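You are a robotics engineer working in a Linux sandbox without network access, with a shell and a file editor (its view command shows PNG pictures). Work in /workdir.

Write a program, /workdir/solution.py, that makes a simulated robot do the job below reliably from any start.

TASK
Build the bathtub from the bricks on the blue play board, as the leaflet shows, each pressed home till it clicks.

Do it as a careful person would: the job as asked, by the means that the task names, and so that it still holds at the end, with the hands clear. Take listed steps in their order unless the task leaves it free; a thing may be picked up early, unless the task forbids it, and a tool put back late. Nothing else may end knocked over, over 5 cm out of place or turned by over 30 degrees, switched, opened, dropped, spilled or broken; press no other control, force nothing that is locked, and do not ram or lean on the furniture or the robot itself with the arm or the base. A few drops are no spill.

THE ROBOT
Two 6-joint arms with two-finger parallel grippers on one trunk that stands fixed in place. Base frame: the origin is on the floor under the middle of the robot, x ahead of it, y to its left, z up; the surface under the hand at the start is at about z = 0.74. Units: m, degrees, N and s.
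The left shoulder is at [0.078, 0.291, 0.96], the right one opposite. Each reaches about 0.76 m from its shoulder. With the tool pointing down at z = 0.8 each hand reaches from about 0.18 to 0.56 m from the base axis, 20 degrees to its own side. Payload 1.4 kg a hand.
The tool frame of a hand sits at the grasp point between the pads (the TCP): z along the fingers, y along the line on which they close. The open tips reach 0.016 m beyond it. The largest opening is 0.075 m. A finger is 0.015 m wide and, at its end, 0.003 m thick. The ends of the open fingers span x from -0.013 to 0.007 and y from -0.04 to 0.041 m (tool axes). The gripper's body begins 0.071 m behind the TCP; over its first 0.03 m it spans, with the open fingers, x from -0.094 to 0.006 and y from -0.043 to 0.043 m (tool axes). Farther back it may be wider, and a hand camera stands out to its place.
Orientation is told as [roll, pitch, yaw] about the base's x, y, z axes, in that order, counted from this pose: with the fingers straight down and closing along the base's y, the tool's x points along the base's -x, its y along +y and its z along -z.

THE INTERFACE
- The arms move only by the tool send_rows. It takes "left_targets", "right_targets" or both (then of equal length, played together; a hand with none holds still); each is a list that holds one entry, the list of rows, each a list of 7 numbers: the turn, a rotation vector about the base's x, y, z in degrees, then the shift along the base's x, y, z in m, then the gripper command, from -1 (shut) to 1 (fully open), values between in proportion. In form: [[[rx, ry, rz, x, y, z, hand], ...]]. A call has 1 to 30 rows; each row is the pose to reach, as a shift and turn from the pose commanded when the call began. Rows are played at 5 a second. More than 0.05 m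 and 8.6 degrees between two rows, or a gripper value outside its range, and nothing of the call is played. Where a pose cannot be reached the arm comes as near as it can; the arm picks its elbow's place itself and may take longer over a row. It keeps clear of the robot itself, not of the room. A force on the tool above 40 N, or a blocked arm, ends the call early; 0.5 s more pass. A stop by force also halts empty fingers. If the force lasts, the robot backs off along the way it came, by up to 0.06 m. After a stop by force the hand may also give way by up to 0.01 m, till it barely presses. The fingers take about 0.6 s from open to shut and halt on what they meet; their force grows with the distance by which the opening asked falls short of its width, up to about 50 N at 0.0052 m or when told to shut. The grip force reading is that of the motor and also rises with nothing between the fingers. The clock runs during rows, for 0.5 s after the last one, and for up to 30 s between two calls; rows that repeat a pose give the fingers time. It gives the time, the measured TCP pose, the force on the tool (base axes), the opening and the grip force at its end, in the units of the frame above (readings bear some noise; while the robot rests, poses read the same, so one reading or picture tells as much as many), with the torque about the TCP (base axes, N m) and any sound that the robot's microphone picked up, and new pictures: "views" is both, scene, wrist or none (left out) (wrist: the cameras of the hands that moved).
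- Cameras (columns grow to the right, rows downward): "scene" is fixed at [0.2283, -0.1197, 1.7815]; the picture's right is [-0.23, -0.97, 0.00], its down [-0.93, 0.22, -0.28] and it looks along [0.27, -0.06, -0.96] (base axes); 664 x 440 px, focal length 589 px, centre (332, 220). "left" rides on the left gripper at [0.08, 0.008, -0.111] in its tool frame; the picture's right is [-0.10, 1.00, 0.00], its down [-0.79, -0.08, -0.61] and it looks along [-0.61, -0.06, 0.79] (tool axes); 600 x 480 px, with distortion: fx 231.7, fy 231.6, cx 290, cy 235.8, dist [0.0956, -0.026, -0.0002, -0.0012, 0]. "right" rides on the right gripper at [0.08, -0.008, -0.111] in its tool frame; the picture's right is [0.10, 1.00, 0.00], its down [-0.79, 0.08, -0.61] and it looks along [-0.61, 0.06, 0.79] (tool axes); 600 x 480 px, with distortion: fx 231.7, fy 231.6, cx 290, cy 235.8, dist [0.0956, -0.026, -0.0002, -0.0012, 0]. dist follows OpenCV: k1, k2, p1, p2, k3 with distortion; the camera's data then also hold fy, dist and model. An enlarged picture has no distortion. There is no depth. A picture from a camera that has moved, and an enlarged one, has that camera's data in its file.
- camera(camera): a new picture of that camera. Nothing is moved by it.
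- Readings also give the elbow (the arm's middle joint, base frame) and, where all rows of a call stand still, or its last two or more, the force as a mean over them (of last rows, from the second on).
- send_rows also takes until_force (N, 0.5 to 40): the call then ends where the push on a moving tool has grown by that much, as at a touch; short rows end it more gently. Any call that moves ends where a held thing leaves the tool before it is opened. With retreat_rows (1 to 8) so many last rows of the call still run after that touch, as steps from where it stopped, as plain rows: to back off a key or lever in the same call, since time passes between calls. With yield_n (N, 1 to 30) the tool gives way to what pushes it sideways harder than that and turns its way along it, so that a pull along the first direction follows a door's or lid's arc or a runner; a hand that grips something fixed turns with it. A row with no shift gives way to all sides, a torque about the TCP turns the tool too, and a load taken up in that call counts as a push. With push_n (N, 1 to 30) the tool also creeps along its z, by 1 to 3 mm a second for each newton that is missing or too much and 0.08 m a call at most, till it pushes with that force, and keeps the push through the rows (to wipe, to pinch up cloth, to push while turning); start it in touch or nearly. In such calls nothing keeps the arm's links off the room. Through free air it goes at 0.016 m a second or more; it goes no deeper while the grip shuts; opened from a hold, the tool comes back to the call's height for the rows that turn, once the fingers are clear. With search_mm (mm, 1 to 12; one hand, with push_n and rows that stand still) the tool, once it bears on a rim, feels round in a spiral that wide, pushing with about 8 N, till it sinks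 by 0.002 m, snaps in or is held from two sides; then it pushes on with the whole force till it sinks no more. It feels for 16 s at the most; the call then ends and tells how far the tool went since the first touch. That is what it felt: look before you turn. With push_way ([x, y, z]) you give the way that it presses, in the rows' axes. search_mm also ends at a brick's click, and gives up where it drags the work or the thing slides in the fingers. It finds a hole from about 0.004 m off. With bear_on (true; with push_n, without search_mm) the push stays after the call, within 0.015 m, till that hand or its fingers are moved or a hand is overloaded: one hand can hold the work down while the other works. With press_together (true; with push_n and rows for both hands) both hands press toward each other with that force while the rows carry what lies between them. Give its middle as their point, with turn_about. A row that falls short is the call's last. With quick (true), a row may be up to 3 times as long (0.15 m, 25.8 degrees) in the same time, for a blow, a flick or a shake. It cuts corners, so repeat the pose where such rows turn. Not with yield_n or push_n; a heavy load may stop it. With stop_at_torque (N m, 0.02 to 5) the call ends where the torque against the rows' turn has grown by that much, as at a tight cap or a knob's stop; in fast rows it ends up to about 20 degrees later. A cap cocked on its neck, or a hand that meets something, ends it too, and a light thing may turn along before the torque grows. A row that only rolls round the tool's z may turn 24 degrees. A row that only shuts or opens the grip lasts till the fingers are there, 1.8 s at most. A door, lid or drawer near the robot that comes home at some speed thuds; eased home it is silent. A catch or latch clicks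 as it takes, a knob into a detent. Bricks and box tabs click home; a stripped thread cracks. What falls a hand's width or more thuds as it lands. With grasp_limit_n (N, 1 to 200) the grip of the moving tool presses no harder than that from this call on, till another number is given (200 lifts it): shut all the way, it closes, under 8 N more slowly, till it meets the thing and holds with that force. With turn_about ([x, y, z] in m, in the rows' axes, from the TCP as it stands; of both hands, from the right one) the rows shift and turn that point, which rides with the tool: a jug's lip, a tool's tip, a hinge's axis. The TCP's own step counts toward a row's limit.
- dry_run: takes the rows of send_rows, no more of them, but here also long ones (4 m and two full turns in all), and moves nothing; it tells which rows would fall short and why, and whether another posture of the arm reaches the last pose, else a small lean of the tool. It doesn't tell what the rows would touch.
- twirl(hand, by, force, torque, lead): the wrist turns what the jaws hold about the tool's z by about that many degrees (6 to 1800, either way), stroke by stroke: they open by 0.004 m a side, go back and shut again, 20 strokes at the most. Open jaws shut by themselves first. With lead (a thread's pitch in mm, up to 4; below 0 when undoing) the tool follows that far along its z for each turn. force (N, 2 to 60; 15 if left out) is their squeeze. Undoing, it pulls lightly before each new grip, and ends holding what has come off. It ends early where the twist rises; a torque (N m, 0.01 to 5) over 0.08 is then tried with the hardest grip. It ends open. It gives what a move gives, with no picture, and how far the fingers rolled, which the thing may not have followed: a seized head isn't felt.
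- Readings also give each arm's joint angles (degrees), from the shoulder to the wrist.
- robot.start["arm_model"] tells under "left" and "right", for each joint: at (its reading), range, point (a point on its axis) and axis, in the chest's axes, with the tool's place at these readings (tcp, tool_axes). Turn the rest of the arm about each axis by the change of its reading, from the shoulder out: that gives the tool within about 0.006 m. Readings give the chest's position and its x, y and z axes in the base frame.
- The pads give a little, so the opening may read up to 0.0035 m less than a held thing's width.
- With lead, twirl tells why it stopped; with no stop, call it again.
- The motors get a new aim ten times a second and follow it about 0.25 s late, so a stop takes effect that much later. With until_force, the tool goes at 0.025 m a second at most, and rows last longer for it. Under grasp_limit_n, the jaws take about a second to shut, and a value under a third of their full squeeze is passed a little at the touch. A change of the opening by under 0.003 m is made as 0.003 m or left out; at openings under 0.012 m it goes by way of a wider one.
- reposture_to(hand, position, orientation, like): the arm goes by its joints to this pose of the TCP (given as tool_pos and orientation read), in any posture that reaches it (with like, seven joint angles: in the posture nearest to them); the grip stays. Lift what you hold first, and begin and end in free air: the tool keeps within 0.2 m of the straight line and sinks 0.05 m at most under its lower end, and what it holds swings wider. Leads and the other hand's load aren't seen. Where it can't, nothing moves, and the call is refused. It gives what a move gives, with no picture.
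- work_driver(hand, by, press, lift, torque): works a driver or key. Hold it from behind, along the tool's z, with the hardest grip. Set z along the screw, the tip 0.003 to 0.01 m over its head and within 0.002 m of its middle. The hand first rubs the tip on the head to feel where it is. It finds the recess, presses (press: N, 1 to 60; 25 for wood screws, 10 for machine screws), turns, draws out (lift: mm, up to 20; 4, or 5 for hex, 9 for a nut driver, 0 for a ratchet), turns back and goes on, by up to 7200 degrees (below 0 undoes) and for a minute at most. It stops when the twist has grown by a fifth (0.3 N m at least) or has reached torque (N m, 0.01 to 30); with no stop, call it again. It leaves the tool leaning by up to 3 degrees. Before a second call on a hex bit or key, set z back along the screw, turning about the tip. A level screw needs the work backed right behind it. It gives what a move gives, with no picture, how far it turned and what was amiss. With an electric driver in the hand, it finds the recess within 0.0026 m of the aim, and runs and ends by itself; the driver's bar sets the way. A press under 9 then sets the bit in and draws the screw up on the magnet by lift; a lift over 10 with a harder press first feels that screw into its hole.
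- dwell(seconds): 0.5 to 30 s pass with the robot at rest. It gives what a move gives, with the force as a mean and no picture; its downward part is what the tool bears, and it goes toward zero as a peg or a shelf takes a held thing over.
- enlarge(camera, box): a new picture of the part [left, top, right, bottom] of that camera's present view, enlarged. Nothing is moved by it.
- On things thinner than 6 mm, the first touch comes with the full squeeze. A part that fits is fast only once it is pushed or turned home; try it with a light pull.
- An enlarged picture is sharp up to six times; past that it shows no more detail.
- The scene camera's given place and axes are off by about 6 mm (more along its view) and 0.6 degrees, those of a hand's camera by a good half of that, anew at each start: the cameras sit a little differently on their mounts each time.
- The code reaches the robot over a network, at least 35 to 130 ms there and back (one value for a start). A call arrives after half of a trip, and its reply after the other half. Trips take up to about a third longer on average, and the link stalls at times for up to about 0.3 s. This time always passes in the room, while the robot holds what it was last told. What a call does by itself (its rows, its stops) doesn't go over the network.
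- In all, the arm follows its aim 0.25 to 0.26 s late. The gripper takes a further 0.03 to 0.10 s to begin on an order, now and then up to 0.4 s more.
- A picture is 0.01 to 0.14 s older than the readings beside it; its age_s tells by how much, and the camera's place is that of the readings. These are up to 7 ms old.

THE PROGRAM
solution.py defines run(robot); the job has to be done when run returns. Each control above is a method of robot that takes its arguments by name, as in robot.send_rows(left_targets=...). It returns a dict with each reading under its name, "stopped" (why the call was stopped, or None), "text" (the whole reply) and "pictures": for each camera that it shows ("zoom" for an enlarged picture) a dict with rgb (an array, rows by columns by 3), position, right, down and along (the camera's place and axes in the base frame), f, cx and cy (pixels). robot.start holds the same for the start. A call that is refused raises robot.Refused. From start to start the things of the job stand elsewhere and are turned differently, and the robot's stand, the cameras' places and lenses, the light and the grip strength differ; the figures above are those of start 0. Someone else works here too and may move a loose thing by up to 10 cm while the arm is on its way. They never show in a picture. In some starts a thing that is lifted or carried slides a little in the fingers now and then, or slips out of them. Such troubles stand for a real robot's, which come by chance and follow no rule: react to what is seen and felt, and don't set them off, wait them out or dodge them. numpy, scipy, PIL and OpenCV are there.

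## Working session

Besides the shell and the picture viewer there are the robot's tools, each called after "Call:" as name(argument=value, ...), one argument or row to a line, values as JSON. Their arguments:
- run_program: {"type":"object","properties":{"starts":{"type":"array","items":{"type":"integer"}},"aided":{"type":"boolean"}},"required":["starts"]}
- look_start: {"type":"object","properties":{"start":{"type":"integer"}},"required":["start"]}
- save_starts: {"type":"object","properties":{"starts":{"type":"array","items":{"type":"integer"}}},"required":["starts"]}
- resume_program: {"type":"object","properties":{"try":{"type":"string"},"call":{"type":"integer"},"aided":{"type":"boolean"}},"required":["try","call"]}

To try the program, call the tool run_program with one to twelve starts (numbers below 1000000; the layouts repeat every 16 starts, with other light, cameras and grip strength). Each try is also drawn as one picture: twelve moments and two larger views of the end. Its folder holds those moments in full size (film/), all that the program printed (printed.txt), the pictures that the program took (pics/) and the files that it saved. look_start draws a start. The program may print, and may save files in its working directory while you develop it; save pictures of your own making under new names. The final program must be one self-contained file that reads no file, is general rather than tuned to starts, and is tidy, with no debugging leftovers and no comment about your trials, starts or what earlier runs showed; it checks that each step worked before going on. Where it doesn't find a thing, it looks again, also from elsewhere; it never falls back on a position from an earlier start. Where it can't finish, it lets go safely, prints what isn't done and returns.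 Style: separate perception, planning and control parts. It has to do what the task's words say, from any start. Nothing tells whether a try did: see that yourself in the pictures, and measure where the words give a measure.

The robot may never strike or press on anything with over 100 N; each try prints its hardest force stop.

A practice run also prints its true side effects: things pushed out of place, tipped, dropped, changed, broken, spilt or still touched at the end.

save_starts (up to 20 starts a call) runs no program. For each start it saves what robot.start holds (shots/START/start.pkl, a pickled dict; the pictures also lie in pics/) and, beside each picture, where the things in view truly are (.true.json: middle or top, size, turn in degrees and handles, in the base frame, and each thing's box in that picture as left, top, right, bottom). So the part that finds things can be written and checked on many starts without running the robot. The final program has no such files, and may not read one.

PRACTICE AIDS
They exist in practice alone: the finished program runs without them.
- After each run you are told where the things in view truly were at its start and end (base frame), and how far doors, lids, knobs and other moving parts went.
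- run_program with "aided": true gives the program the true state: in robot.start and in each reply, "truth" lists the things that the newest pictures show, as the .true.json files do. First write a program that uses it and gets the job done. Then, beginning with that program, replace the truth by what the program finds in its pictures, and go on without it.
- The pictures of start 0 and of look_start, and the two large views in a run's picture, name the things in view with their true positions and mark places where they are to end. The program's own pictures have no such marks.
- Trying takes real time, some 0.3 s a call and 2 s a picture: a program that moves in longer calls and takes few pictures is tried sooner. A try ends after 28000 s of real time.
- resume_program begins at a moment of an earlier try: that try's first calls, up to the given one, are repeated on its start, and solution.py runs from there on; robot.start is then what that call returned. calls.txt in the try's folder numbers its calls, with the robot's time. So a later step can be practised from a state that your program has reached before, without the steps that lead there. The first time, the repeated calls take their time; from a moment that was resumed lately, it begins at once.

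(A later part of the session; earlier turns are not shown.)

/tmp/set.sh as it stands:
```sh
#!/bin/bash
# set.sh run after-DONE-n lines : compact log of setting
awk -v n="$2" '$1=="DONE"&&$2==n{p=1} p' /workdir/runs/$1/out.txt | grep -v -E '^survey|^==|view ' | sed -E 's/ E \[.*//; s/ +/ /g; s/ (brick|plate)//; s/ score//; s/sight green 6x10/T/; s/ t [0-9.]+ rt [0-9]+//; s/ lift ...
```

```bash
cd /workdir/runs; /tmp/set.sh 029_start21 12 6 62
```

```text
[280] sight purple 1x2 0.83/0.79[0.37 2.17 0.]
 at [-2.59 0.43 -1.16]
[281] sight purple 1x2 0.81/0.75[0.73 0.56 0.]
 at [3.64 -3.24 0.59]
[282] sight purple 1x2 0.83/0.80[-0.68 0.14 0.]
 at [0.01 0.05 0.73]
 shut w 14.7 of 15.4 51.1
H283 0.71/0.70 [-0.87 -0.12 0.36 0.46 0.06 -0.09] DOWN purple 1x2 [3.68 -0.8 -1.9 -0.17 -0.95 -0.03] t 813.5
PICK purple 1x2 right at [388.41 -345.73 749.6] tilt 0 tool z [-0. 0. -1.] t 816.6
[284] sight purple 1x2 0.84/0.82[-2.19 2.56 0.]
[285] sight purple 1x2 0.74/0.73[0.41 -0.37 0.]
 at [-2.08 -0.15 -1.01]
[286] sight purple 1x2 0.74/0.72[-0.4 -0.17 0.]
 at [0.54 0.11 0.08]
 shut w 14.7 of 15.4 51.1
SET purple 1x2
0.78/0.73[0.12 H288 0.68/0.60 [-1.37 -0.36 0.73 0.6 -0.17 0.54]  gauge [2.56 -2.81 17.53 -2.03 -1.34 -0.65] h 20.70 lean 0.19
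0.77/0.69[0.25 H290 0.67/0.66 [-1.38 -0.4 0.72 0.59 -0.16 0.83]  gauge [2.57 2.38 10.16 0.12 -0.8 -0.08] h 13.84 lean 0.11
0.76/0.65[0.49 H292 0.67/0.66 [-1.45 -0.32 0.82 0.5 -0.2 0.54]  gauge [0.86 1. 3.94 0.24 -0.56 0.1] h 5.21 lean 0.08
 hop [0.65 0.98 0. 0.] level 4.2 bias -0.28 L0.57
0.76/0.68[-0.43 H294 0.66/0.61 [-1.4 -0.41 0.69 0.66 -0.29 0.66]  gauge [-0.42 -1.77 3.89 -0.65 -0.4 -0.01] h 3.13 lean 0.06
 hop [-0.65 -1.79 0. -0.] level 4.2 bias -0.32 L0.57
0.76/0.66[0.17 H296 0.66/0.62 [-1.46 -0.33 0.77 0.51 -0.46 0.76]  gauge [0.58 0.49 3.93 0.13 -0.78 -0.13] h 4.77 lean 0.11
 hop [0.34 0.46 0. -0.] level 4.2 bias -0.33 L0.54
0.76/0.67[-0.39 H298 0.68/0.66 [-1.4 -0.39 0.73 0.64 -0.12 0.61]  gauge [0.15 -1.19 3.85 -0.46 -0.38 0.03] h 3.92 lean 0.05
 hop [-0.11 -1.21 0. 0.] level 4.2 bias -0.35 L0.51
0.76/0.64[-0.16 H300 0.67/0.62 [-1.41 -0.42 0.71 0.49 -0.31 0.69]  gauge [0.34 -0.46 3.15 -0.02 -0.52 0.1] h 3.54 lean 0.07
 hop [-0.46 -0.54 0. 0.] level 4.2 bias -1.07 L0.48
0.77/0.67[-0.35 H302 0.65/0.61 [-1.55 -0.42 0.91 0.78 -0.23 0.56]  gauge [0.46 -0.45 2.52 -0.26 -0.54 0.15] h 3.07 lean 0.07
 hop [-0.81 -0.58 0. 0.] level 4.2 bias -1.70 L0.45
0.76/0.67[1.27 H304 0.66/0.63 [-1.48 -0.38 0.85 0.7 -0.13 0.54]  gauge [0.4 -0.42 2.65 -0.13 -0.68 -0.23] h 3.13 lean 0.10
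 hop [-0.8 -0.54 0. -0.] level 4.2 bias -1.59 L0.42
0.75/0.66[-0.04 H306 0.63/0.61 [-1.47 -0.33 0.87 0.32 0.17 0.35]  gauge [0.39 -0.37 2.63 0.3 -0.41 -0.2] h 3.09 lean 0.06
 hop [-0.8 -0.49 0. -0.] level 4.2 bias -1.58 L0.62
0.75/0.64[0.04 H308 0.66/0.63 [-1.45 -0.39 0.81 0.64 -0.18 0.63]  gauge [0.38 -0.42 2.68 -0. -0.8 -0.52] h 3.13 lean 0.11
 hop [-0.81 -0.54 0. -0.] level 4.2 bias -1.58 L0.82
0.75/0.66[0.56 H310 0.65/0.64 [-1.42 -0.38 0.78 0.62 -0.12 0.59]  gauge [0.36 -0.41 2.93 0.09 -0.95 -0.5] h 3.34 lean 0.13
 hop [-0.67 -0.51 0. -0.] level 4.2 bias -1.36 L1.02
0.74/0.64[-0.25 H312 0.65/0.62 [-1.47 -0.38 0.89 0.69 0.16 0.56]  gauge [0.4 -0.41 2.86 0.09 -0.92 -0.46] h 3.32 lean 0.13
 hop [-0.69 -0.52 0. -0.] level 4.2 bias -1.42 L1.22
0.74/0.66[-0.09 H314 0.66/0.65 [-1.29 -0.41 0.63 0.83 0.53 0.55]  gauge [0.22 -0.42 2.65 0.04 -0.47 -0.37] h 2.87 lean 0.07
 hop [-0.99 -0.55 0. -0.] level 4.2 bias -1.57 L1.42
0.75/0.66[1.93 H316 0.67/0.64 [-1.39 -0.39 0.83 0.44 0.27 0.38]  gauge [0.35 -0.38 2.62 0.76 -1.28 -0.36] h 3.01 lean 0.18
 hop [-0.99 -0.53 0. -0.] level 4.2 bias -1.71 L1.39
0.75/0.66[1.04 H318 0.68/0.68 [-1.41 -0.35 0.84 0.4 0.42 0.22]  gauge [0.36 -0.36 2.68 0.86 -1.39 0.01] h 3.07 lean 0.20
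 hop [-0.96 -0.5 0. 0.] level 4.2 bias -1.67 L1.59
0.76/0.66[-0.88 H320 0.67/0.64 [-1.44 -0.45 0.82 0.82 -0.13 0.6]  gauge [-2.97 -3.22 6.75 -0.61 -0.11 -0.72] h 2.35 lean 0.01
0.76/0.67[0.67 H322 0.64/0.62 [-1.29 -0.78 0.47 1.61 -0.66 0.77]  gauge [2.5 -0.24 4.34 -0.87 -1.32 0.08] h 7.57 lean 0.18
 hop [2.5 -0.24 0. 0.] level 4.2 bias 0.01 L1.79
0.76/0.67[0.29 H324 0.67/0.66 [-1.34 -0.4 0.62 0.65 -0.23 0.81]  gauge [-0.67 0.56 3.99 0.25 -0.06 0.05] h 3.18 lean 0.01
 hop [-0.8 0.54 0. 0.] level 4.2 bias -0.17 L1.79
0.76/0.67[-0.32 H326 0.64/0.60 [-1.43 -0.53 0.75 0.97 -0.29 0.69]  gauge [1.11 -0.26 3.86 -0.31 -0.37 0.17] h 5.30 lean 0.05
 hop [0.86 -0.29 0. 0.] level 4.2 bias -0.35 L1.76
0.76/0.66[0.36 H328 0.65/0.62 [-1.42 -0.54 0.69 1.06 -0.33 0.76]  gauge [-0.75 -0.35 3.76 -0.4 0.03 0.1] h 2.69 lean 0.00
 hop [-1.04 -0.38 0. 0.] level 4.2 bias -0.40 L1.73
0.76/0.65[-0.05 H330 0.71/0.64 [-1.13 -0.44 0.17 0.71 -0.65 1.14]  gauge [2.33 0.37 4.56 0.09 -1.03 -0.29] h 7.69 lean 0.14
 hop [2.53 0.39 0. -0.] level 4.2 bias 0.27 L1.70
```

```bash
cd /workdir/dev; wc -l *.py; cat mk.sh; cat /tmp/e.py; nproc; free -g
```

```text
    87 g0_geom.py
    92 g0b_bricks.py
   363 g1_vision.py
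    89 g2_kin.py
   410 g3_survey.py
   359 g4_plan.py
   210 g5_arm.py
   384 g6_build.py
    22 kin0.py
    15 mont.py
    14 plot.py
     8 rec.py
    27 util.py
    21 x_arm0.py
    43 x_arm1.py
   594 x_base.py
    40 x_dev.py
    88 x_tail.py
  2866 total
#!/bin/bash
cd /workdir/dev; cat g0_geom.py g0b_bricks.py g1_vision.py g3_survey.py g2_kin.py g4_plan.py g5_arm.py $(ls g6_*.py 2>/dev/null) "$@" > /workdir/solution.py; python -m py_compile /workdir/solution.py
def run(robot):
    robot=Rec(robot); b=Builder(robot); b.start0=robot.start; fails=0; last=0
    try:
        b.survey(); trouble=False
        while b.built<18 and time.time()-T0<CAP and fails<4:
            try:
                if trouble: b.recover(); trouble=False
                if b.scene.tub is not None and b.seated is None: freeze(b,robot.calls)
                log('== call',robot.calls,'cpu %.0f rt %.0f'%(time.process_time(),time.time()-T0)); b.advance()
                if b.built>last:
                    last=b.built; fails=0
                    if last in (4,8,12,18) and int(os.getcwd().split('start')[-1])%3==0:
                        b.travel(b.right,lookout(b.right,heading(b.scene.tub.middle[:2]-b.right.kinematics.foot)),6); v=b.right.top_view(); keep(v,find_upright(v,last))
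            except Setback as s: log('SETBACK',s,'call',robot.calls); trouble=True; fails+=1
    except Exception: log('CRASH',traceback.format_exc()[-900:])
    pickle.dump(robot.log,open('log.pkl','wb'))
CAP=5400
2
               total        used        free      shared  buff/cache   available
Mem:               3           0           3           0           0           3
Swap:              0           0           0
```

```bash
cd /workdir/dev; cat g0_geom.py g0b_bricks.py
```

```text
from dataclasses import dataclass, field
from functools import cache
from itertools import islice, product

import cv2
import numpy as np
from scipy.spatial.transform import Rotation

cv2.setNumThreads(1)

# =============================================================================
# Geometry (millimetres and degrees; a pose is a 4 x 4 matrix)
# =============================================================================

X, Y, Z = np.eye(3)


def pose(rotation=None, position=(0, 0, 0)):
    result = np.eye(4)
    if rotation is not None:
        result[:3, :3] = rotation
    result[:3, 3] = position
    return result


def shift(x=0.0, y=0.0, z=0.0):
    return pose(None, (x, y, z))


def turn(vector):
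    """Rotation matrix of a rotation vector in degrees."""
    return cv2.Rodrigues(np.radians(np.asarray(vector, float)))[0]


def turn_of(rotation):
    return Rotation.from_matrix(rotation).as_rotvec(degrees=True)


def spin(axis, angle):
    return pose(turn(axis * angle))


def inverse(p):
    return pose(p[:3, :3].T, -p[:3, :3].T @ p[:3, 3])


def apply(p, points):
    return np.asarray(points, float) @ p[:3, :3].T + p[:3, 3]


def unit(v):
    return v / (np.linalg.norm(v, axis=-1, keepdims=True) + 1e-12)


def norm(v):
    return float(np.linalg.norm(v))


def wrap(angle, period=360.0):
    return (angle + period / 2) % period - period / 2


def heading(v):
    return float(np.degrees(np.arctan2(v[1], v[0])))


def angle_between(a, b):
    return float(np.degrees(np.arccos(np.clip(unit(a) @ unit(b), -1, 1))))


def turn_onto(a, b):
    """The smallest rotation that takes direction a to direction b."""
    return turn(unit(np.cross(a, b)) * angle_between(a, b))


def difference(a, b):
    """Shift and turn (in the outer frame) that lead from pose b to pose a."""
    return np.r_[a[:3, 3] - b[:3, 3], turn_of(a[:3, :3] @ b[:3, :3].T)]


def nudged(p, step):
    return pose(turn(step[3:]) @ p[:3, :3], p[:3, 3] + step[:3])


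def blend(a, b, share):
    return nudged(a, share * difference(b, a))



# =============================================================================
# The bricks and the leaflet
# =============================================================================

PITCH, BRICK, PLATE = 16.0, 19.2, 6.4
STUD_HEIGHT, STUD_RADIUS, HOLE_RADIUS, PLAY = 4.15, 4.63, 2.9, 0.3
TABLE, BOARD = 740.0, 747.0
COLOURS = {"green": (10, 65, 22), "yellow": (170, 115, 10), "white": (190, 190, 190), "blue": (10, 40, 115),
           "pink": (170, 85, 115), "brown": (60, 35, 25), "purple": (55, 25, 100), "grey": (85, 85, 85),
           "red": (130, 15, 20)}


@dataclass(frozen=True)
class Kind:
    """A sort of brick. Its frame lies in the middle of its underside, with x along its length."""

    colour: str
    studs_x: int
    studs_y: int
    height: float
    round: bool = False

    def __str__(self):
        shape = "round brick" if self.round else "plate" if self.height == PLATE else "brick"
        return f"{self.colour} {self.studs_y}x{self.studs_x} {shape}"

    @property
    def half(self):
        return np.array([self.studs_x * PITCH / 2 - PLAY, self.studs_y * PITCH / 2 - PLAY, self.height / 2])

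    @property
    def studs(self):
        return np.array([[(i - (self.studs_x - 1) / 2) * PITCH, (j - (self.studs_y - 1) / 2) * PITCH, 0]
                         for i in range(self.studs_x) for j in range(self.studs_y)])

    @property
    def corners(self):
        return np.array(list(product((-1, 1), (-1, 1), (0, 2)))) * self.half

    @property
    def symmetry(self):
        """The smallest turn about its upright that leaves it looking the same."""
        return 180 if self.studs_x != self.studs_y else 90 if self.studs_x > 1 else 1


BASE = Kind("green", 10, 6, PLATE)
FOOT = Kind("yellow", 4, 2, BRICK)
FLOOR = Kind("white", 8, 2, PLATE)
WATER = Kind("blue", 3, 2, PLATE)
SIDE = Kind("white", 6, 1, BRICK)
END = Kind("white", 4, 1, BRICK)
BATHER = Kind("pink", 2, 2, BRICK, True)
TRAY = Kind("brown", 4, 1, PLATE)
SOAP = Kind("purple", 2, 1, BRICK)
PIPE = Kind("grey", 2, 1, BRICK)
HOT = Kind("red", 1, 1, BRICK, True)
COLD = Kind("blue", 1, 1, BRICK, True)
SPOUT = Kind("grey", 2, 2, BRICK)


@dataclass(frozen=True)
class Step:
    """A brick's place on the base: the column and row of its middle, and its height in plates."""

    number: int
    kind: Kind
    column: float
    row: float
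    level: int
    crosswise: bool = False

    @property
    def place(self):
        return pose(turn(90 * self.crosswise * Z),
                    ((self.column - 4.5) * PITCH, (self.row - 2.5) * PITCH, self.level * PLATE))


LEAFLET = [
    Step(2, FOOT, 2.5, 2.5, 1, True), Step(2, FOOT, 6.5, 2.5, 1, True),
    Step(3, FLOOR, 4.5, 1.5, 4), Step(3, FLOOR, 4.5, 3.5, 4),
    Step(4, WATER, 3, 2.5, 5), Step(4, WATER, 6, 2.5, 5),
    Step(5, SIDE, 4.5, 4, 5), Step(5, SIDE, 4.5, 1, 5),
    Step(6, END, 1, 2.5, 5, True), Step(6, END, 8, 2.5, 5, True),
    Step(7, BATHER, 3.5, 2.5, 6), Step(7, TRAY, 6, 2.5, 8, True),
    Step(8, SOAP, 6, 2.5, 9, True), Step(8, PIPE, 8, 2.5, 8, True),
    Step(9, COLD, 8, 4, 8), Step(9, HOT, 8, 1, 8),
    Step(10, PIPE, 8, 2.5, 11, True),
    Step(11, SPOUT, 7.5, 2.5, 14),
]
KINDS = [BASE, *dict.fromkeys(step.kind for step in LEAFLET)]
```

```bash
cd /workdir/dev; cat g1_vision.py
```

```text
# =============================================================================
# Perception: fitting the edges of known shapes to pictures
# =============================================================================

OUTLINE, STUD_RIM, HOLE_RIM, STUD_SIDE = range(4)


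class Model:
    """Edges and solids of one brick or of several that are stacked square to each other."""

    def __init__(self, members, spacing=2.0, rim_points=12):
        self.members = members
        boxes, cylinders, edges = [], [], []
        for index, (kind, place) in enumerate(members):
            centre = place[:3, 3]
            half = np.abs(place[:3, :3] @ kind.half)
            top = centre[2] + kind.height
            if kind.round:
                cylinders.append([*centre[:2], half[0], centre[2], top, index, OUTLINE])
                count = int(2 * np.pi * half[0] / spacing)
                edges += [self._circle(centre[:2], z, half[0], count, OUTLINE, index) for z in (centre[2], top)]
            else:
                low, high = centre - half * [1, 1, 0], centre + half * [1, 1, 2]
                boxes.append([low, high])
                edges += self._box_edges(low, high, spacing, index)
            for stud in apply(place, kind.studs):
                cylinders.append([*stud[:2], STUD_RADIUS, top, top + STUD_HEIGHT, index, STUD_SIDE])
                edges.append(self._circle(stud[:2], top + STUD_HEIGHT, STUD_RADIUS, rim_points, STUD_RIM, index))
                edges.append(self._circle(stud[:2], top + STUD_HEIGHT, HOLE_RADIUS, rim_points, HOLE_RIM, index))
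        self.boxes = np.array(boxes, np.float32).reshape(-1, 2, 3)
        cylinders = np.array(cylinders, np.float32)
        feet = np.c_[cylinders[:, :2], cylinders[:, 3] + 1]
        self.cylinders = cylinders[~self._in_boxes(feet)]
        edges = np.vstack(edges)
        self.edges = edges[~self._in_boxes(edges[:, :3])]
        self.low, self.high = self.edges[:, :3].min(0), self.edges[:, :3].max(0)
        self.centre = (self.low + self.high) / 2
        self.corners = np.array(list(product(*zip(self.low, self.high))))

    @staticmethod
    def _circle(centre, z, radius, count, label, index):
        a = (np.arange(count) + 0.5) * 2 * np.pi / count
        rows = np.zeros((count, 8))
        rows[:, 0], rows[:, 1], rows[:, 2] = centre[0] + radius * np.cos(a), centre[1] + radius * np.sin(a), z
        rows[:, 3], rows[:, 4], rows[:, 6], rows[:, 7] = -np.sin(a), np.cos(a), label, index
        return rows

    @staticmethod
    def _box_edges(low, high, spacing, index):
        result = []
        for axis in range(3):
            a, b = [i for i in range(3) if i != axis]
            count = max(2, int((high[axis] - low[axis] - 2) / spacing))
            for u in (low[a], high[a]):
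                for v in (low[b], high[b]):
                    rows = np.zeros((count, 8))
                    rows[:, axis] = np.linspace(low[axis] + 1.5, high[axis] - 1.5, count)
                    rows[:, a], rows[:, b], rows[:, 3 + axis], rows[:, 7] = u, v, 1, index
                    result.append(rows)
        return result

    def _in_boxes(self, points):
        p = points[:, None]
        return ((p > self.boxes[:, 0] + 0.3) & (p < self.boxes[:, 1] - 0.3)).all(2).any(1)

    def hides(self, points, eye, grow=-0.12):
        """Which points the model's solids hide from the eye (both in the model's frame)."""
        p = np.asarray(points, np.float32)
        d = unit(np.asarray(eye, np.float32) - p).astype(np.float32)
        d[np.abs(d) < 1e-6] = 1e-6
        hidden = np.zeros(len(p), bool)
        for low, high in self.boxes:
            t0, t1 = (low - grow - p) / d, (high + grow - p) / d
            leave = np.maximum(t0, t1).min(1)
            hidden |= (np.minimum(t0, t1).max(1) < leave) & (leave > 0)
        rest = np.flatnonzero(~hidden)
        p, d, c = p[rest, :, None], d[rest, :, None], self.cylinders.T
        ox, oy = p[:, 0] - c[0], p[:, 1] - c[1]
        flat = d[:, 0] ** 2 + d[:, 1] ** 2
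        room = (c[2] + grow) ** 2 * flat - (ox * d[:, 1] - oy * d[:, 0]) ** 2
        i, j = np.nonzero(room > 0)
        p, d, flat = p[i, :, 0], d[i, :, 0], flat[i, 0]
        middle, reach = -(ox[i, j] * d[:, 0] + oy[i, j] * d[:, 1]) / flat, np.sqrt(room[i, j]) / flat
        t0, t1 = (c[3, j] - grow - p[:, 2]) / d[:, 2], (c[4, j] + grow - p[:, 2]) / d[:, 2]
        leave = np.minimum(middle + reach, np.maximum(t0, t1))
        hit = (np.maximum(middle - reach, np.minimum(t0, t1)) < leave) & (leave > 0)
        hidden[rest[i[hit]]] = True
        return hidden

    def distance(self, points):
        """How far each point is from the model's solids (0 inside)."""
        p, c = np.asarray(points, np.float32)[:, None], self.cylinders
        outside = np.maximum(np.maximum(self.boxes[:, 0] - p, p - self.boxes[:, 1]), 0)
        aside = np.maximum(np.linalg.norm(p[..., :2] - c[:, :2], axis=2) - c[:, 2], 0)
        beyond = np.maximum(np.maximum(c[:, 3] - p[..., 2], p[..., 2] - c[:, 4]), 0)
        return np.c_[np.linalg.norm(outside, axis=2), np.hypot(aside, beyond)].min(1)

    def seen_from(self, eye):
        """Rows of (point, tangent, label, member) for all edges that face the eye."""
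        rows = [self.edges]
        for shares, group in (([0.5], STUD_SIDE), (np.linspace(0.1, 0.9, 8), OUTLINE)):
            c = self.cylinders[self.cylinders[:, 6] == group]
            to_eye = eye[:2] - c[:, :2]
            base = np.arctan2(to_eye[:, 1], to_eye[:, 0])
            spread = np.arccos(np.clip(c[:, 2] / np.linalg.norm(to_eye, axis=1), 0, 1))
            for a in (base + spread, base - spread):
                for share in shares:
                    side = np.zeros((len(c), 8))
                    side[:, 0], side[:, 1] = c[:, 0] + c[:, 2] * np.cos(a), c[:, 1] + c[:, 2] * np.sin(a)
                    side[:, 2], side[:, 5] = c[:, 3] + share * (c[:, 4] - c[:, 3]), 1
                    side[:, 6], side[:, 7] = group, c[:, 5]
                    rows.append(side)
        rows = np.vstack(rows)
        return rows[~self.hides(rows[:, :3], eye)]


class Picture:
    """An undistorted picture, the camera's pose in the room, and its edge strengths."""

    def __init__(self, rgb, f, centre, camera=None):
        self.rgb, self.f, self.centre, self.camera = np.ascontiguousarray(rgb), f, centre, camera
        self.size = np.array(self.rgb.shape[1::-1])
        self.smooth = cv2.GaussianBlur(self.rgb.astype(np.float32), (0, 0), 0.8) + 14
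        self.blocked = np.zeros(self.rgb.shape[:2], np.uint8)
        self._responses = {}

    @classmethod
    def read(cls, data):
        axes = Rotation.from_matrix(np.array([data["right"], data["down"], data["along"]]).T).as_matrix()
        return cls(data["rgb"], data["f"], np.array([data["cx"], data["cy"]]) - 0.5,
                   pose(axes, 1000 * np.asarray(data["position"])))

    def project(self, points):
        points = np.asarray(points, float)
        return self.f * points[..., :2] / np.maximum(points[..., 2:], 1.0) + self.centre

    def ray(self, pixels):
        flat = (np.asarray(pixels, float) - self.centre) / self.f
        return np.concatenate([flat, np.ones_like(flat[..., :1])], -1)

    def usable(self, pixels, margin=3):
        inside = ((pixels >= margin) & (pixels < self.size - margin)).all(-1)
        at = np.clip(pixels.round().astype(int), 0, self.size - 1)
        return inside & (self.blocked[at[..., 1], at[..., 0]] == 0)

    def sample(self, image, pixels):
        return cv2.remap(image, pixels.astype(np.float32), None, cv2.INTER_LINEAR, borderMode=cv2.BORDER_REPLICATE)

    def responses(self, step):
        """For eight directions: how clearly an edge with that normal runs through each cell."""
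        if step not in self._responses:
            small = np.log(cv2.GaussianBlur(self.smooth, (0, 0), max(0.3, 0.35 * step)))
            gx, gy = cv2.Sobel(small, cv2.CV_32F, 1, 0, scale=1 / 8), cv2.Sobel(small, cv2.CV_32F, 0, 1, scale=1 / 8)
            xx, yy, xy = [cv2.transform(v, np.ones((1, 3), np.float32) / 3) for v in (gx * gx, gy * gy, gx * gy)]
            scale = (self.blocked == 0) / (xx + yy + (0.02 / step ** 0.5) ** 2)
            fields = [cv2.resize((v * scale).astype(np.float32), None, fx=1 / step, fy=1 / step,
                                 interpolation=cv2.INTER_AREA) for v in (xx - yy, 2 * xy)]
            a = np.arange(8) * np.pi / 4
            self._responses[step] = np.array([fields[0] * np.float32(np.cos(t)) + fields[1] * np.float32(np.sin(t))
                                              for t in a])
        return self._responses[step]


def project_edges(picture, rows, place):
    """Camera points, pixels and picture normals of edge rows of a model at this pose."""
    points = apply(place, rows[:, :3])
    pixels = picture.project(points)
    tangents = picture.project(points + 0.1 * rows[:, 3:6] @ place[:3, :3].T) - pixels
    return points, pixels, unit(tangents[:, ::-1] * [1, -1])


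def visible_edges(picture, model, place, screens=()):
    """Edge rows of the model that show in the picture; screens are other (model, pose) pairs."""
    rows = model.seen_from(inverse(place)[:3, 3])
    points = apply(place, rows[:, :3])
    keep = picture.usable(picture.project(points)) & (points[:, 2] > 20)
    for other, other_place in screens:
        back = inverse(other_place)
        keep[keep] = ~other.hides(apply(back, points[keep]), back[:3, 3], grow=0.6)
    return rows[keep]


@dataclass
class Fit:
    place: np.ndarray
    rows: np.ndarray
    support: np.ndarray
    information: np.ndarray

    @property
    def score(self):
        return float(self.support.mean()) if len(self.support) >= 12 else 0.0

    @property
    def weakest(self):
        """The score of the worst row or column of studs; it is low if the fit is a whole stud off."""
        scores = [self.score]
        for along in self.rows[:, :2].T if self.score else ():
            bands = ((along - along.min()) / PITCH).astype(int)
            scores += [self.support[bands == band].mean() for band in set(bands) if (bands == band).sum() >= 16]
        return min(scores)


def find_edges(picture, pixels, normals, reach):
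    """Signed distance to the most likely edge along each normal, and that edge's contrast."""
    steps = np.arange(-reach - 2, reach + 3, dtype=np.float32)
    profile = picture.sample(picture.smooth, pixels[:, None] + steps[None, :, None] * normals[:, None])
    profile /= profile.mean(1, keepdims=True)
    slope = np.sqrt(((profile[:, 2:] - profile[:, :-2]) ** 2).mean(2)) / 2
    before, here, after = slope[:, :-2], slope[:, 1:-1], slope[:, 2:]
    merit = ((here >= before) & (here > after)) * np.sqrt(here) * np.exp(-0.7 * (steps[2:-2] / reach) ** 2)
    index = np.arange(len(pixels)), merit.argmax(1)
    a, b, c = before[index], here[index], after[index]
    offset = steps[2:-2][index[1]] + np.clip(0.5 * (a - c) / np.minimum(a - 2 * b + c, -1e-9), -0.5, 0.5)
    return offset, b * (merit[index] > 0)


def adjust(sights, place, reach, prior):
    """One round of pulling edge rows onto the picture's edges; sights are (picture, rows) pairs."""
    matches = []
    for picture, rows in sights:
        _, pixels, normals = project_edges(picture, rows, place)
        offset, contrast = find_edges(picture, pixels, normals, reach)
        matches.append((picture, rows[:, :3], pixels + offset[:, None] * normals, normals, clarity(contrast)))
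    for width in (0.8, 0.5, 0.35):
        information, pull = np.zeros((6, 6)), np.zeros(6)
        for picture, model_points, found, normals, trust in matches:
            points = apply(place, model_points)
            miss = ((found - picture.project(points)) * normals).sum(1)
            along = picture.f / points[:, 2:] * np.c_[normals, -(normals * points[:, :2]).sum(1) / points[:, 2]]
            jacobian = np.c_[along, np.radians(np.cross(points - place[:3, 3], along))]
            weight = trust / (1 + (miss / (width * reach)) ** 2) ** 2 / (0.5 + 0.25 * reach) ** 2
            information += jacobian.T @ (weight[:, None] * jacobian)
            pull += jacobian.T @ (weight * miss)
        matrix = information + 0.02 * np.eye(6)
        if prior is not None:
            matrix, pull = matrix + prior[1], pull + prior[1] @ difference(prior[0], place)
        place = nudged(place, np.linalg.solve(matrix, pull))
    return place, information


def clarity(contrast):
    return contrast ** 2 / (contrast ** 2 + 0.012 ** 2)


def support_of(picture, rows, place):
    """For each edge row, from 0 to 1: whether the picture has an edge there."""
    if not len(rows):
        return np.zeros(0)
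    _, pixels, normals = project_edges(picture, rows, place)
    offset, contrast = find_edges(picture, pixels, normals, 3)
    return clarity(contrast) * np.exp(-0.5 * (offset / 1.0) ** 2)


def belief(place, axes, shifts, turns):
    """A prior for refine: the pose with its spreads along and about the given axes (camera frame)."""
    information = np.zeros((6, 6))
    information[:3, :3] = axes @ np.diag(np.asarray(shifts, float) ** -2) @ axes.T
    information[3:, 3:] = axes @ np.diag(np.asarray(turns, float) ** -2) @ axes.T
    return place, information


def refine(picture, model, place, reaches=(6, 4, 3, 2), screens=(), prior=None):
    """Fit the model's pose (camera frame) to the picture's edges."""
    information, rows = np.zeros((6, 6)), None
    for number, reach in enumerate(reaches):
        if number % 2 == 0:
            rows = visible_edges(picture, model, place, screens)
        if len(rows) < 12:
            return Fit(place, rows, np.zeros(len(rows)), information)
        place, information = adjust([(picture, rows)], place, reach, prior)
    return Fit(place, rows, support_of(picture, rows, place), information)


def slide(picture, rows, place, reach, step, weights=None):
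    """Edge agreement for every shift of the projected edges within reach (pixels)."""
    cells = int(np.ceil(reach / step))
    maps = picture.responses(step)
    _, pixels, normals = project_edges(picture, rows, place)
    at = ((pixels + 0.5) / step - 0.5).round().astype(int)
    bins = np.round(np.arctan2(normals[:, 1], normals[:, 0]) / (np.pi / 8)).astype(int) % 8
    total = np.zeros((2 * cells + 1, 2 * cells + 1), np.float32)
    weights = np.ones(len(rows)) if weights is None else weights
    height, width = maps.shape[1:]
    for (x, y), b, w in zip(at.tolist(), bins.tolist(), weights.tolist()):
        x0, x1, y0, y1 = max(x - cells, 0), min(x + cells + 1, width), max(y - cells, 0), min(y + cells + 1, height)
        if x0 < x1 and y0 < y1:
            total[y0 - y + cells:y1 - y + cells, x0 - x + cells:x1 - x + cells] += w * maps[b, y0:y1, x0:x1]
    return total / max(weights.sum(), 1e-9)


def peaks(table, count, step):
    """The best local maxima of a table from slide, as (value, shift in pixels)."""
    rows, columns = np.nonzero(table >= cv2.dilate(table, np.ones((5, 5), np.uint8)))
    order = np.argsort(-table[rows, columns])[:count]
    return [(float(table[rows[i], columns[i]]), step * (np.array([columns[i], rows[i]]) - len(table) // 2))
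            for i in order]


def moved_in_view(picture, model, place, pixels):
    """The pose moved across the line of sight so that the model shows shifted by these pixels."""
    centre = apply(place, model.centre)
    return shift(*(np.asarray(pixels) * centre[2] / picture.f), 0) @ place


# A finger in the tool's frame; y counts outward from its pad.
TIP, WIDEST = 16.0, 75.0
FINGER_TIP_OUTER, FINGER_KINK, FINGER_ROOT = (6.6, 2.5, TIP), (5.9, 7.5, -10.8), (6.6, 29.6, -65.4)
FINGER_TIP_FRONT, FINGER_TIP_BACK, FINGER_BACK = (5.1, 0.0, 16.5), (-8.0, 0.0, 15.7), (-41.6, 1.4, -24.0)


def on_finger(points, opening, side):
    return (np.array(points, float) + [0, opening / 2, 0]) * [1, side, 1]


def finger_edges(opening):
    rows = []
    for side in (-1, 1):
        for a, b, shares in ((FINGER_TIP_OUTER, FINGER_KINK, np.linspace(0.12, 0.9, 14)),
                             (FINGER_KINK, FINGER_ROOT, np.linspace(0.08, 0.7, 14)),
                             (FINGER_TIP_FRONT, FINGER_TIP_BACK, np.linspace(0.2, 0.8, 4 * (opening > 50))),
                             (FINGER_TIP_OUTER, FINGER_TIP_FRONT, np.linspace(0.3, 0.7, 3))):
            a, b = on_finger([a, b], opening, side)
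            rows += [[*(a + share * (b - a)), *unit(b - a), OUTLINE, 0] for share in shares]
    return np.array(rows)


def locate_fingers(shots, guess):
    """The tool's pose in the hand camera's frame, from (picture, opening) pairs."""
    sights = []
    for picture, opening in shots:
        rows = finger_edges(opening)
        sights.append((picture, rows[picture.usable(picture.project(apply(guess, rows[:, :3])))]))
    prior, best = belief(guess, np.eye(3), (5, 5, 6), (0.25, 0.25, 0.25)), (0.0, guess)
    for depth in (-8, -4, 0, 4, 8):
        place = nudged(guess, np.r_[depth * unit(guess[:3, 3]), 0, 0, 0])
        table = sum(slide(picture, rows, place, 50, 2) for picture, rows in sights)
        place = shift(*peaks(table, 1, 2)[0][1] * (place[2, 3] + 10) / sights[0][0].f, 0) @ place
        for reach in (6, 4, 3, 2, 2):
            place = adjust(sights, place, reach, prior)[0]
        score = np.concatenate([support_of(picture, rows, place) for picture, rows in sights]).mean()
        best = max(best, (score, place), key=lambda entry: entry[0])
    return best


def mask_gripper(picture, tool, opening, inner_faces=True):
    """Mark the pixels that the gripper covers; a held brick lies in front of the inner faces."""
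    tip = [FINGER_TIP_OUTER, FINGER_TIP_FRONT, FINGER_KINK, (6, 0, -10.8)]
    root = [FINGER_KINK, (6, 0, -10.8), FINGER_ROOT, (6.6, 2, -65.4)]
    if inner_faces:
        tip, root = tip + [FINGER_TIP_BACK, FINGER_BACK], root + [FINGER_BACK, (-80, 3, -62), (-80, 29, -62)]
    solids = [on_finger(part, opening, side) for part in (tip, root) for side in (-1, 1)]
    solids.append(np.array([(x, y, z) for x in (9, -94) for y in (-70, 70) for z in (-61, -75)], float))
    picture.blocked = np.zeros_like(picture.blocked)
    for solid in solids:
        corners = np.clip(picture.project(apply(tool, solid)), -2e4, 2e4).round().astype(np.int32)
        cv2.fillConvexPoly(picture.blocked, cv2.convexHull(corners), 1)
    margin = int(3 + 0.4 * picture.f / 150)
    picture.blocked = cv2.dilate(picture.blocked, np.ones((2 * margin + 1, 2 * margin + 1), np.uint8))
    picture._responses = {}
```

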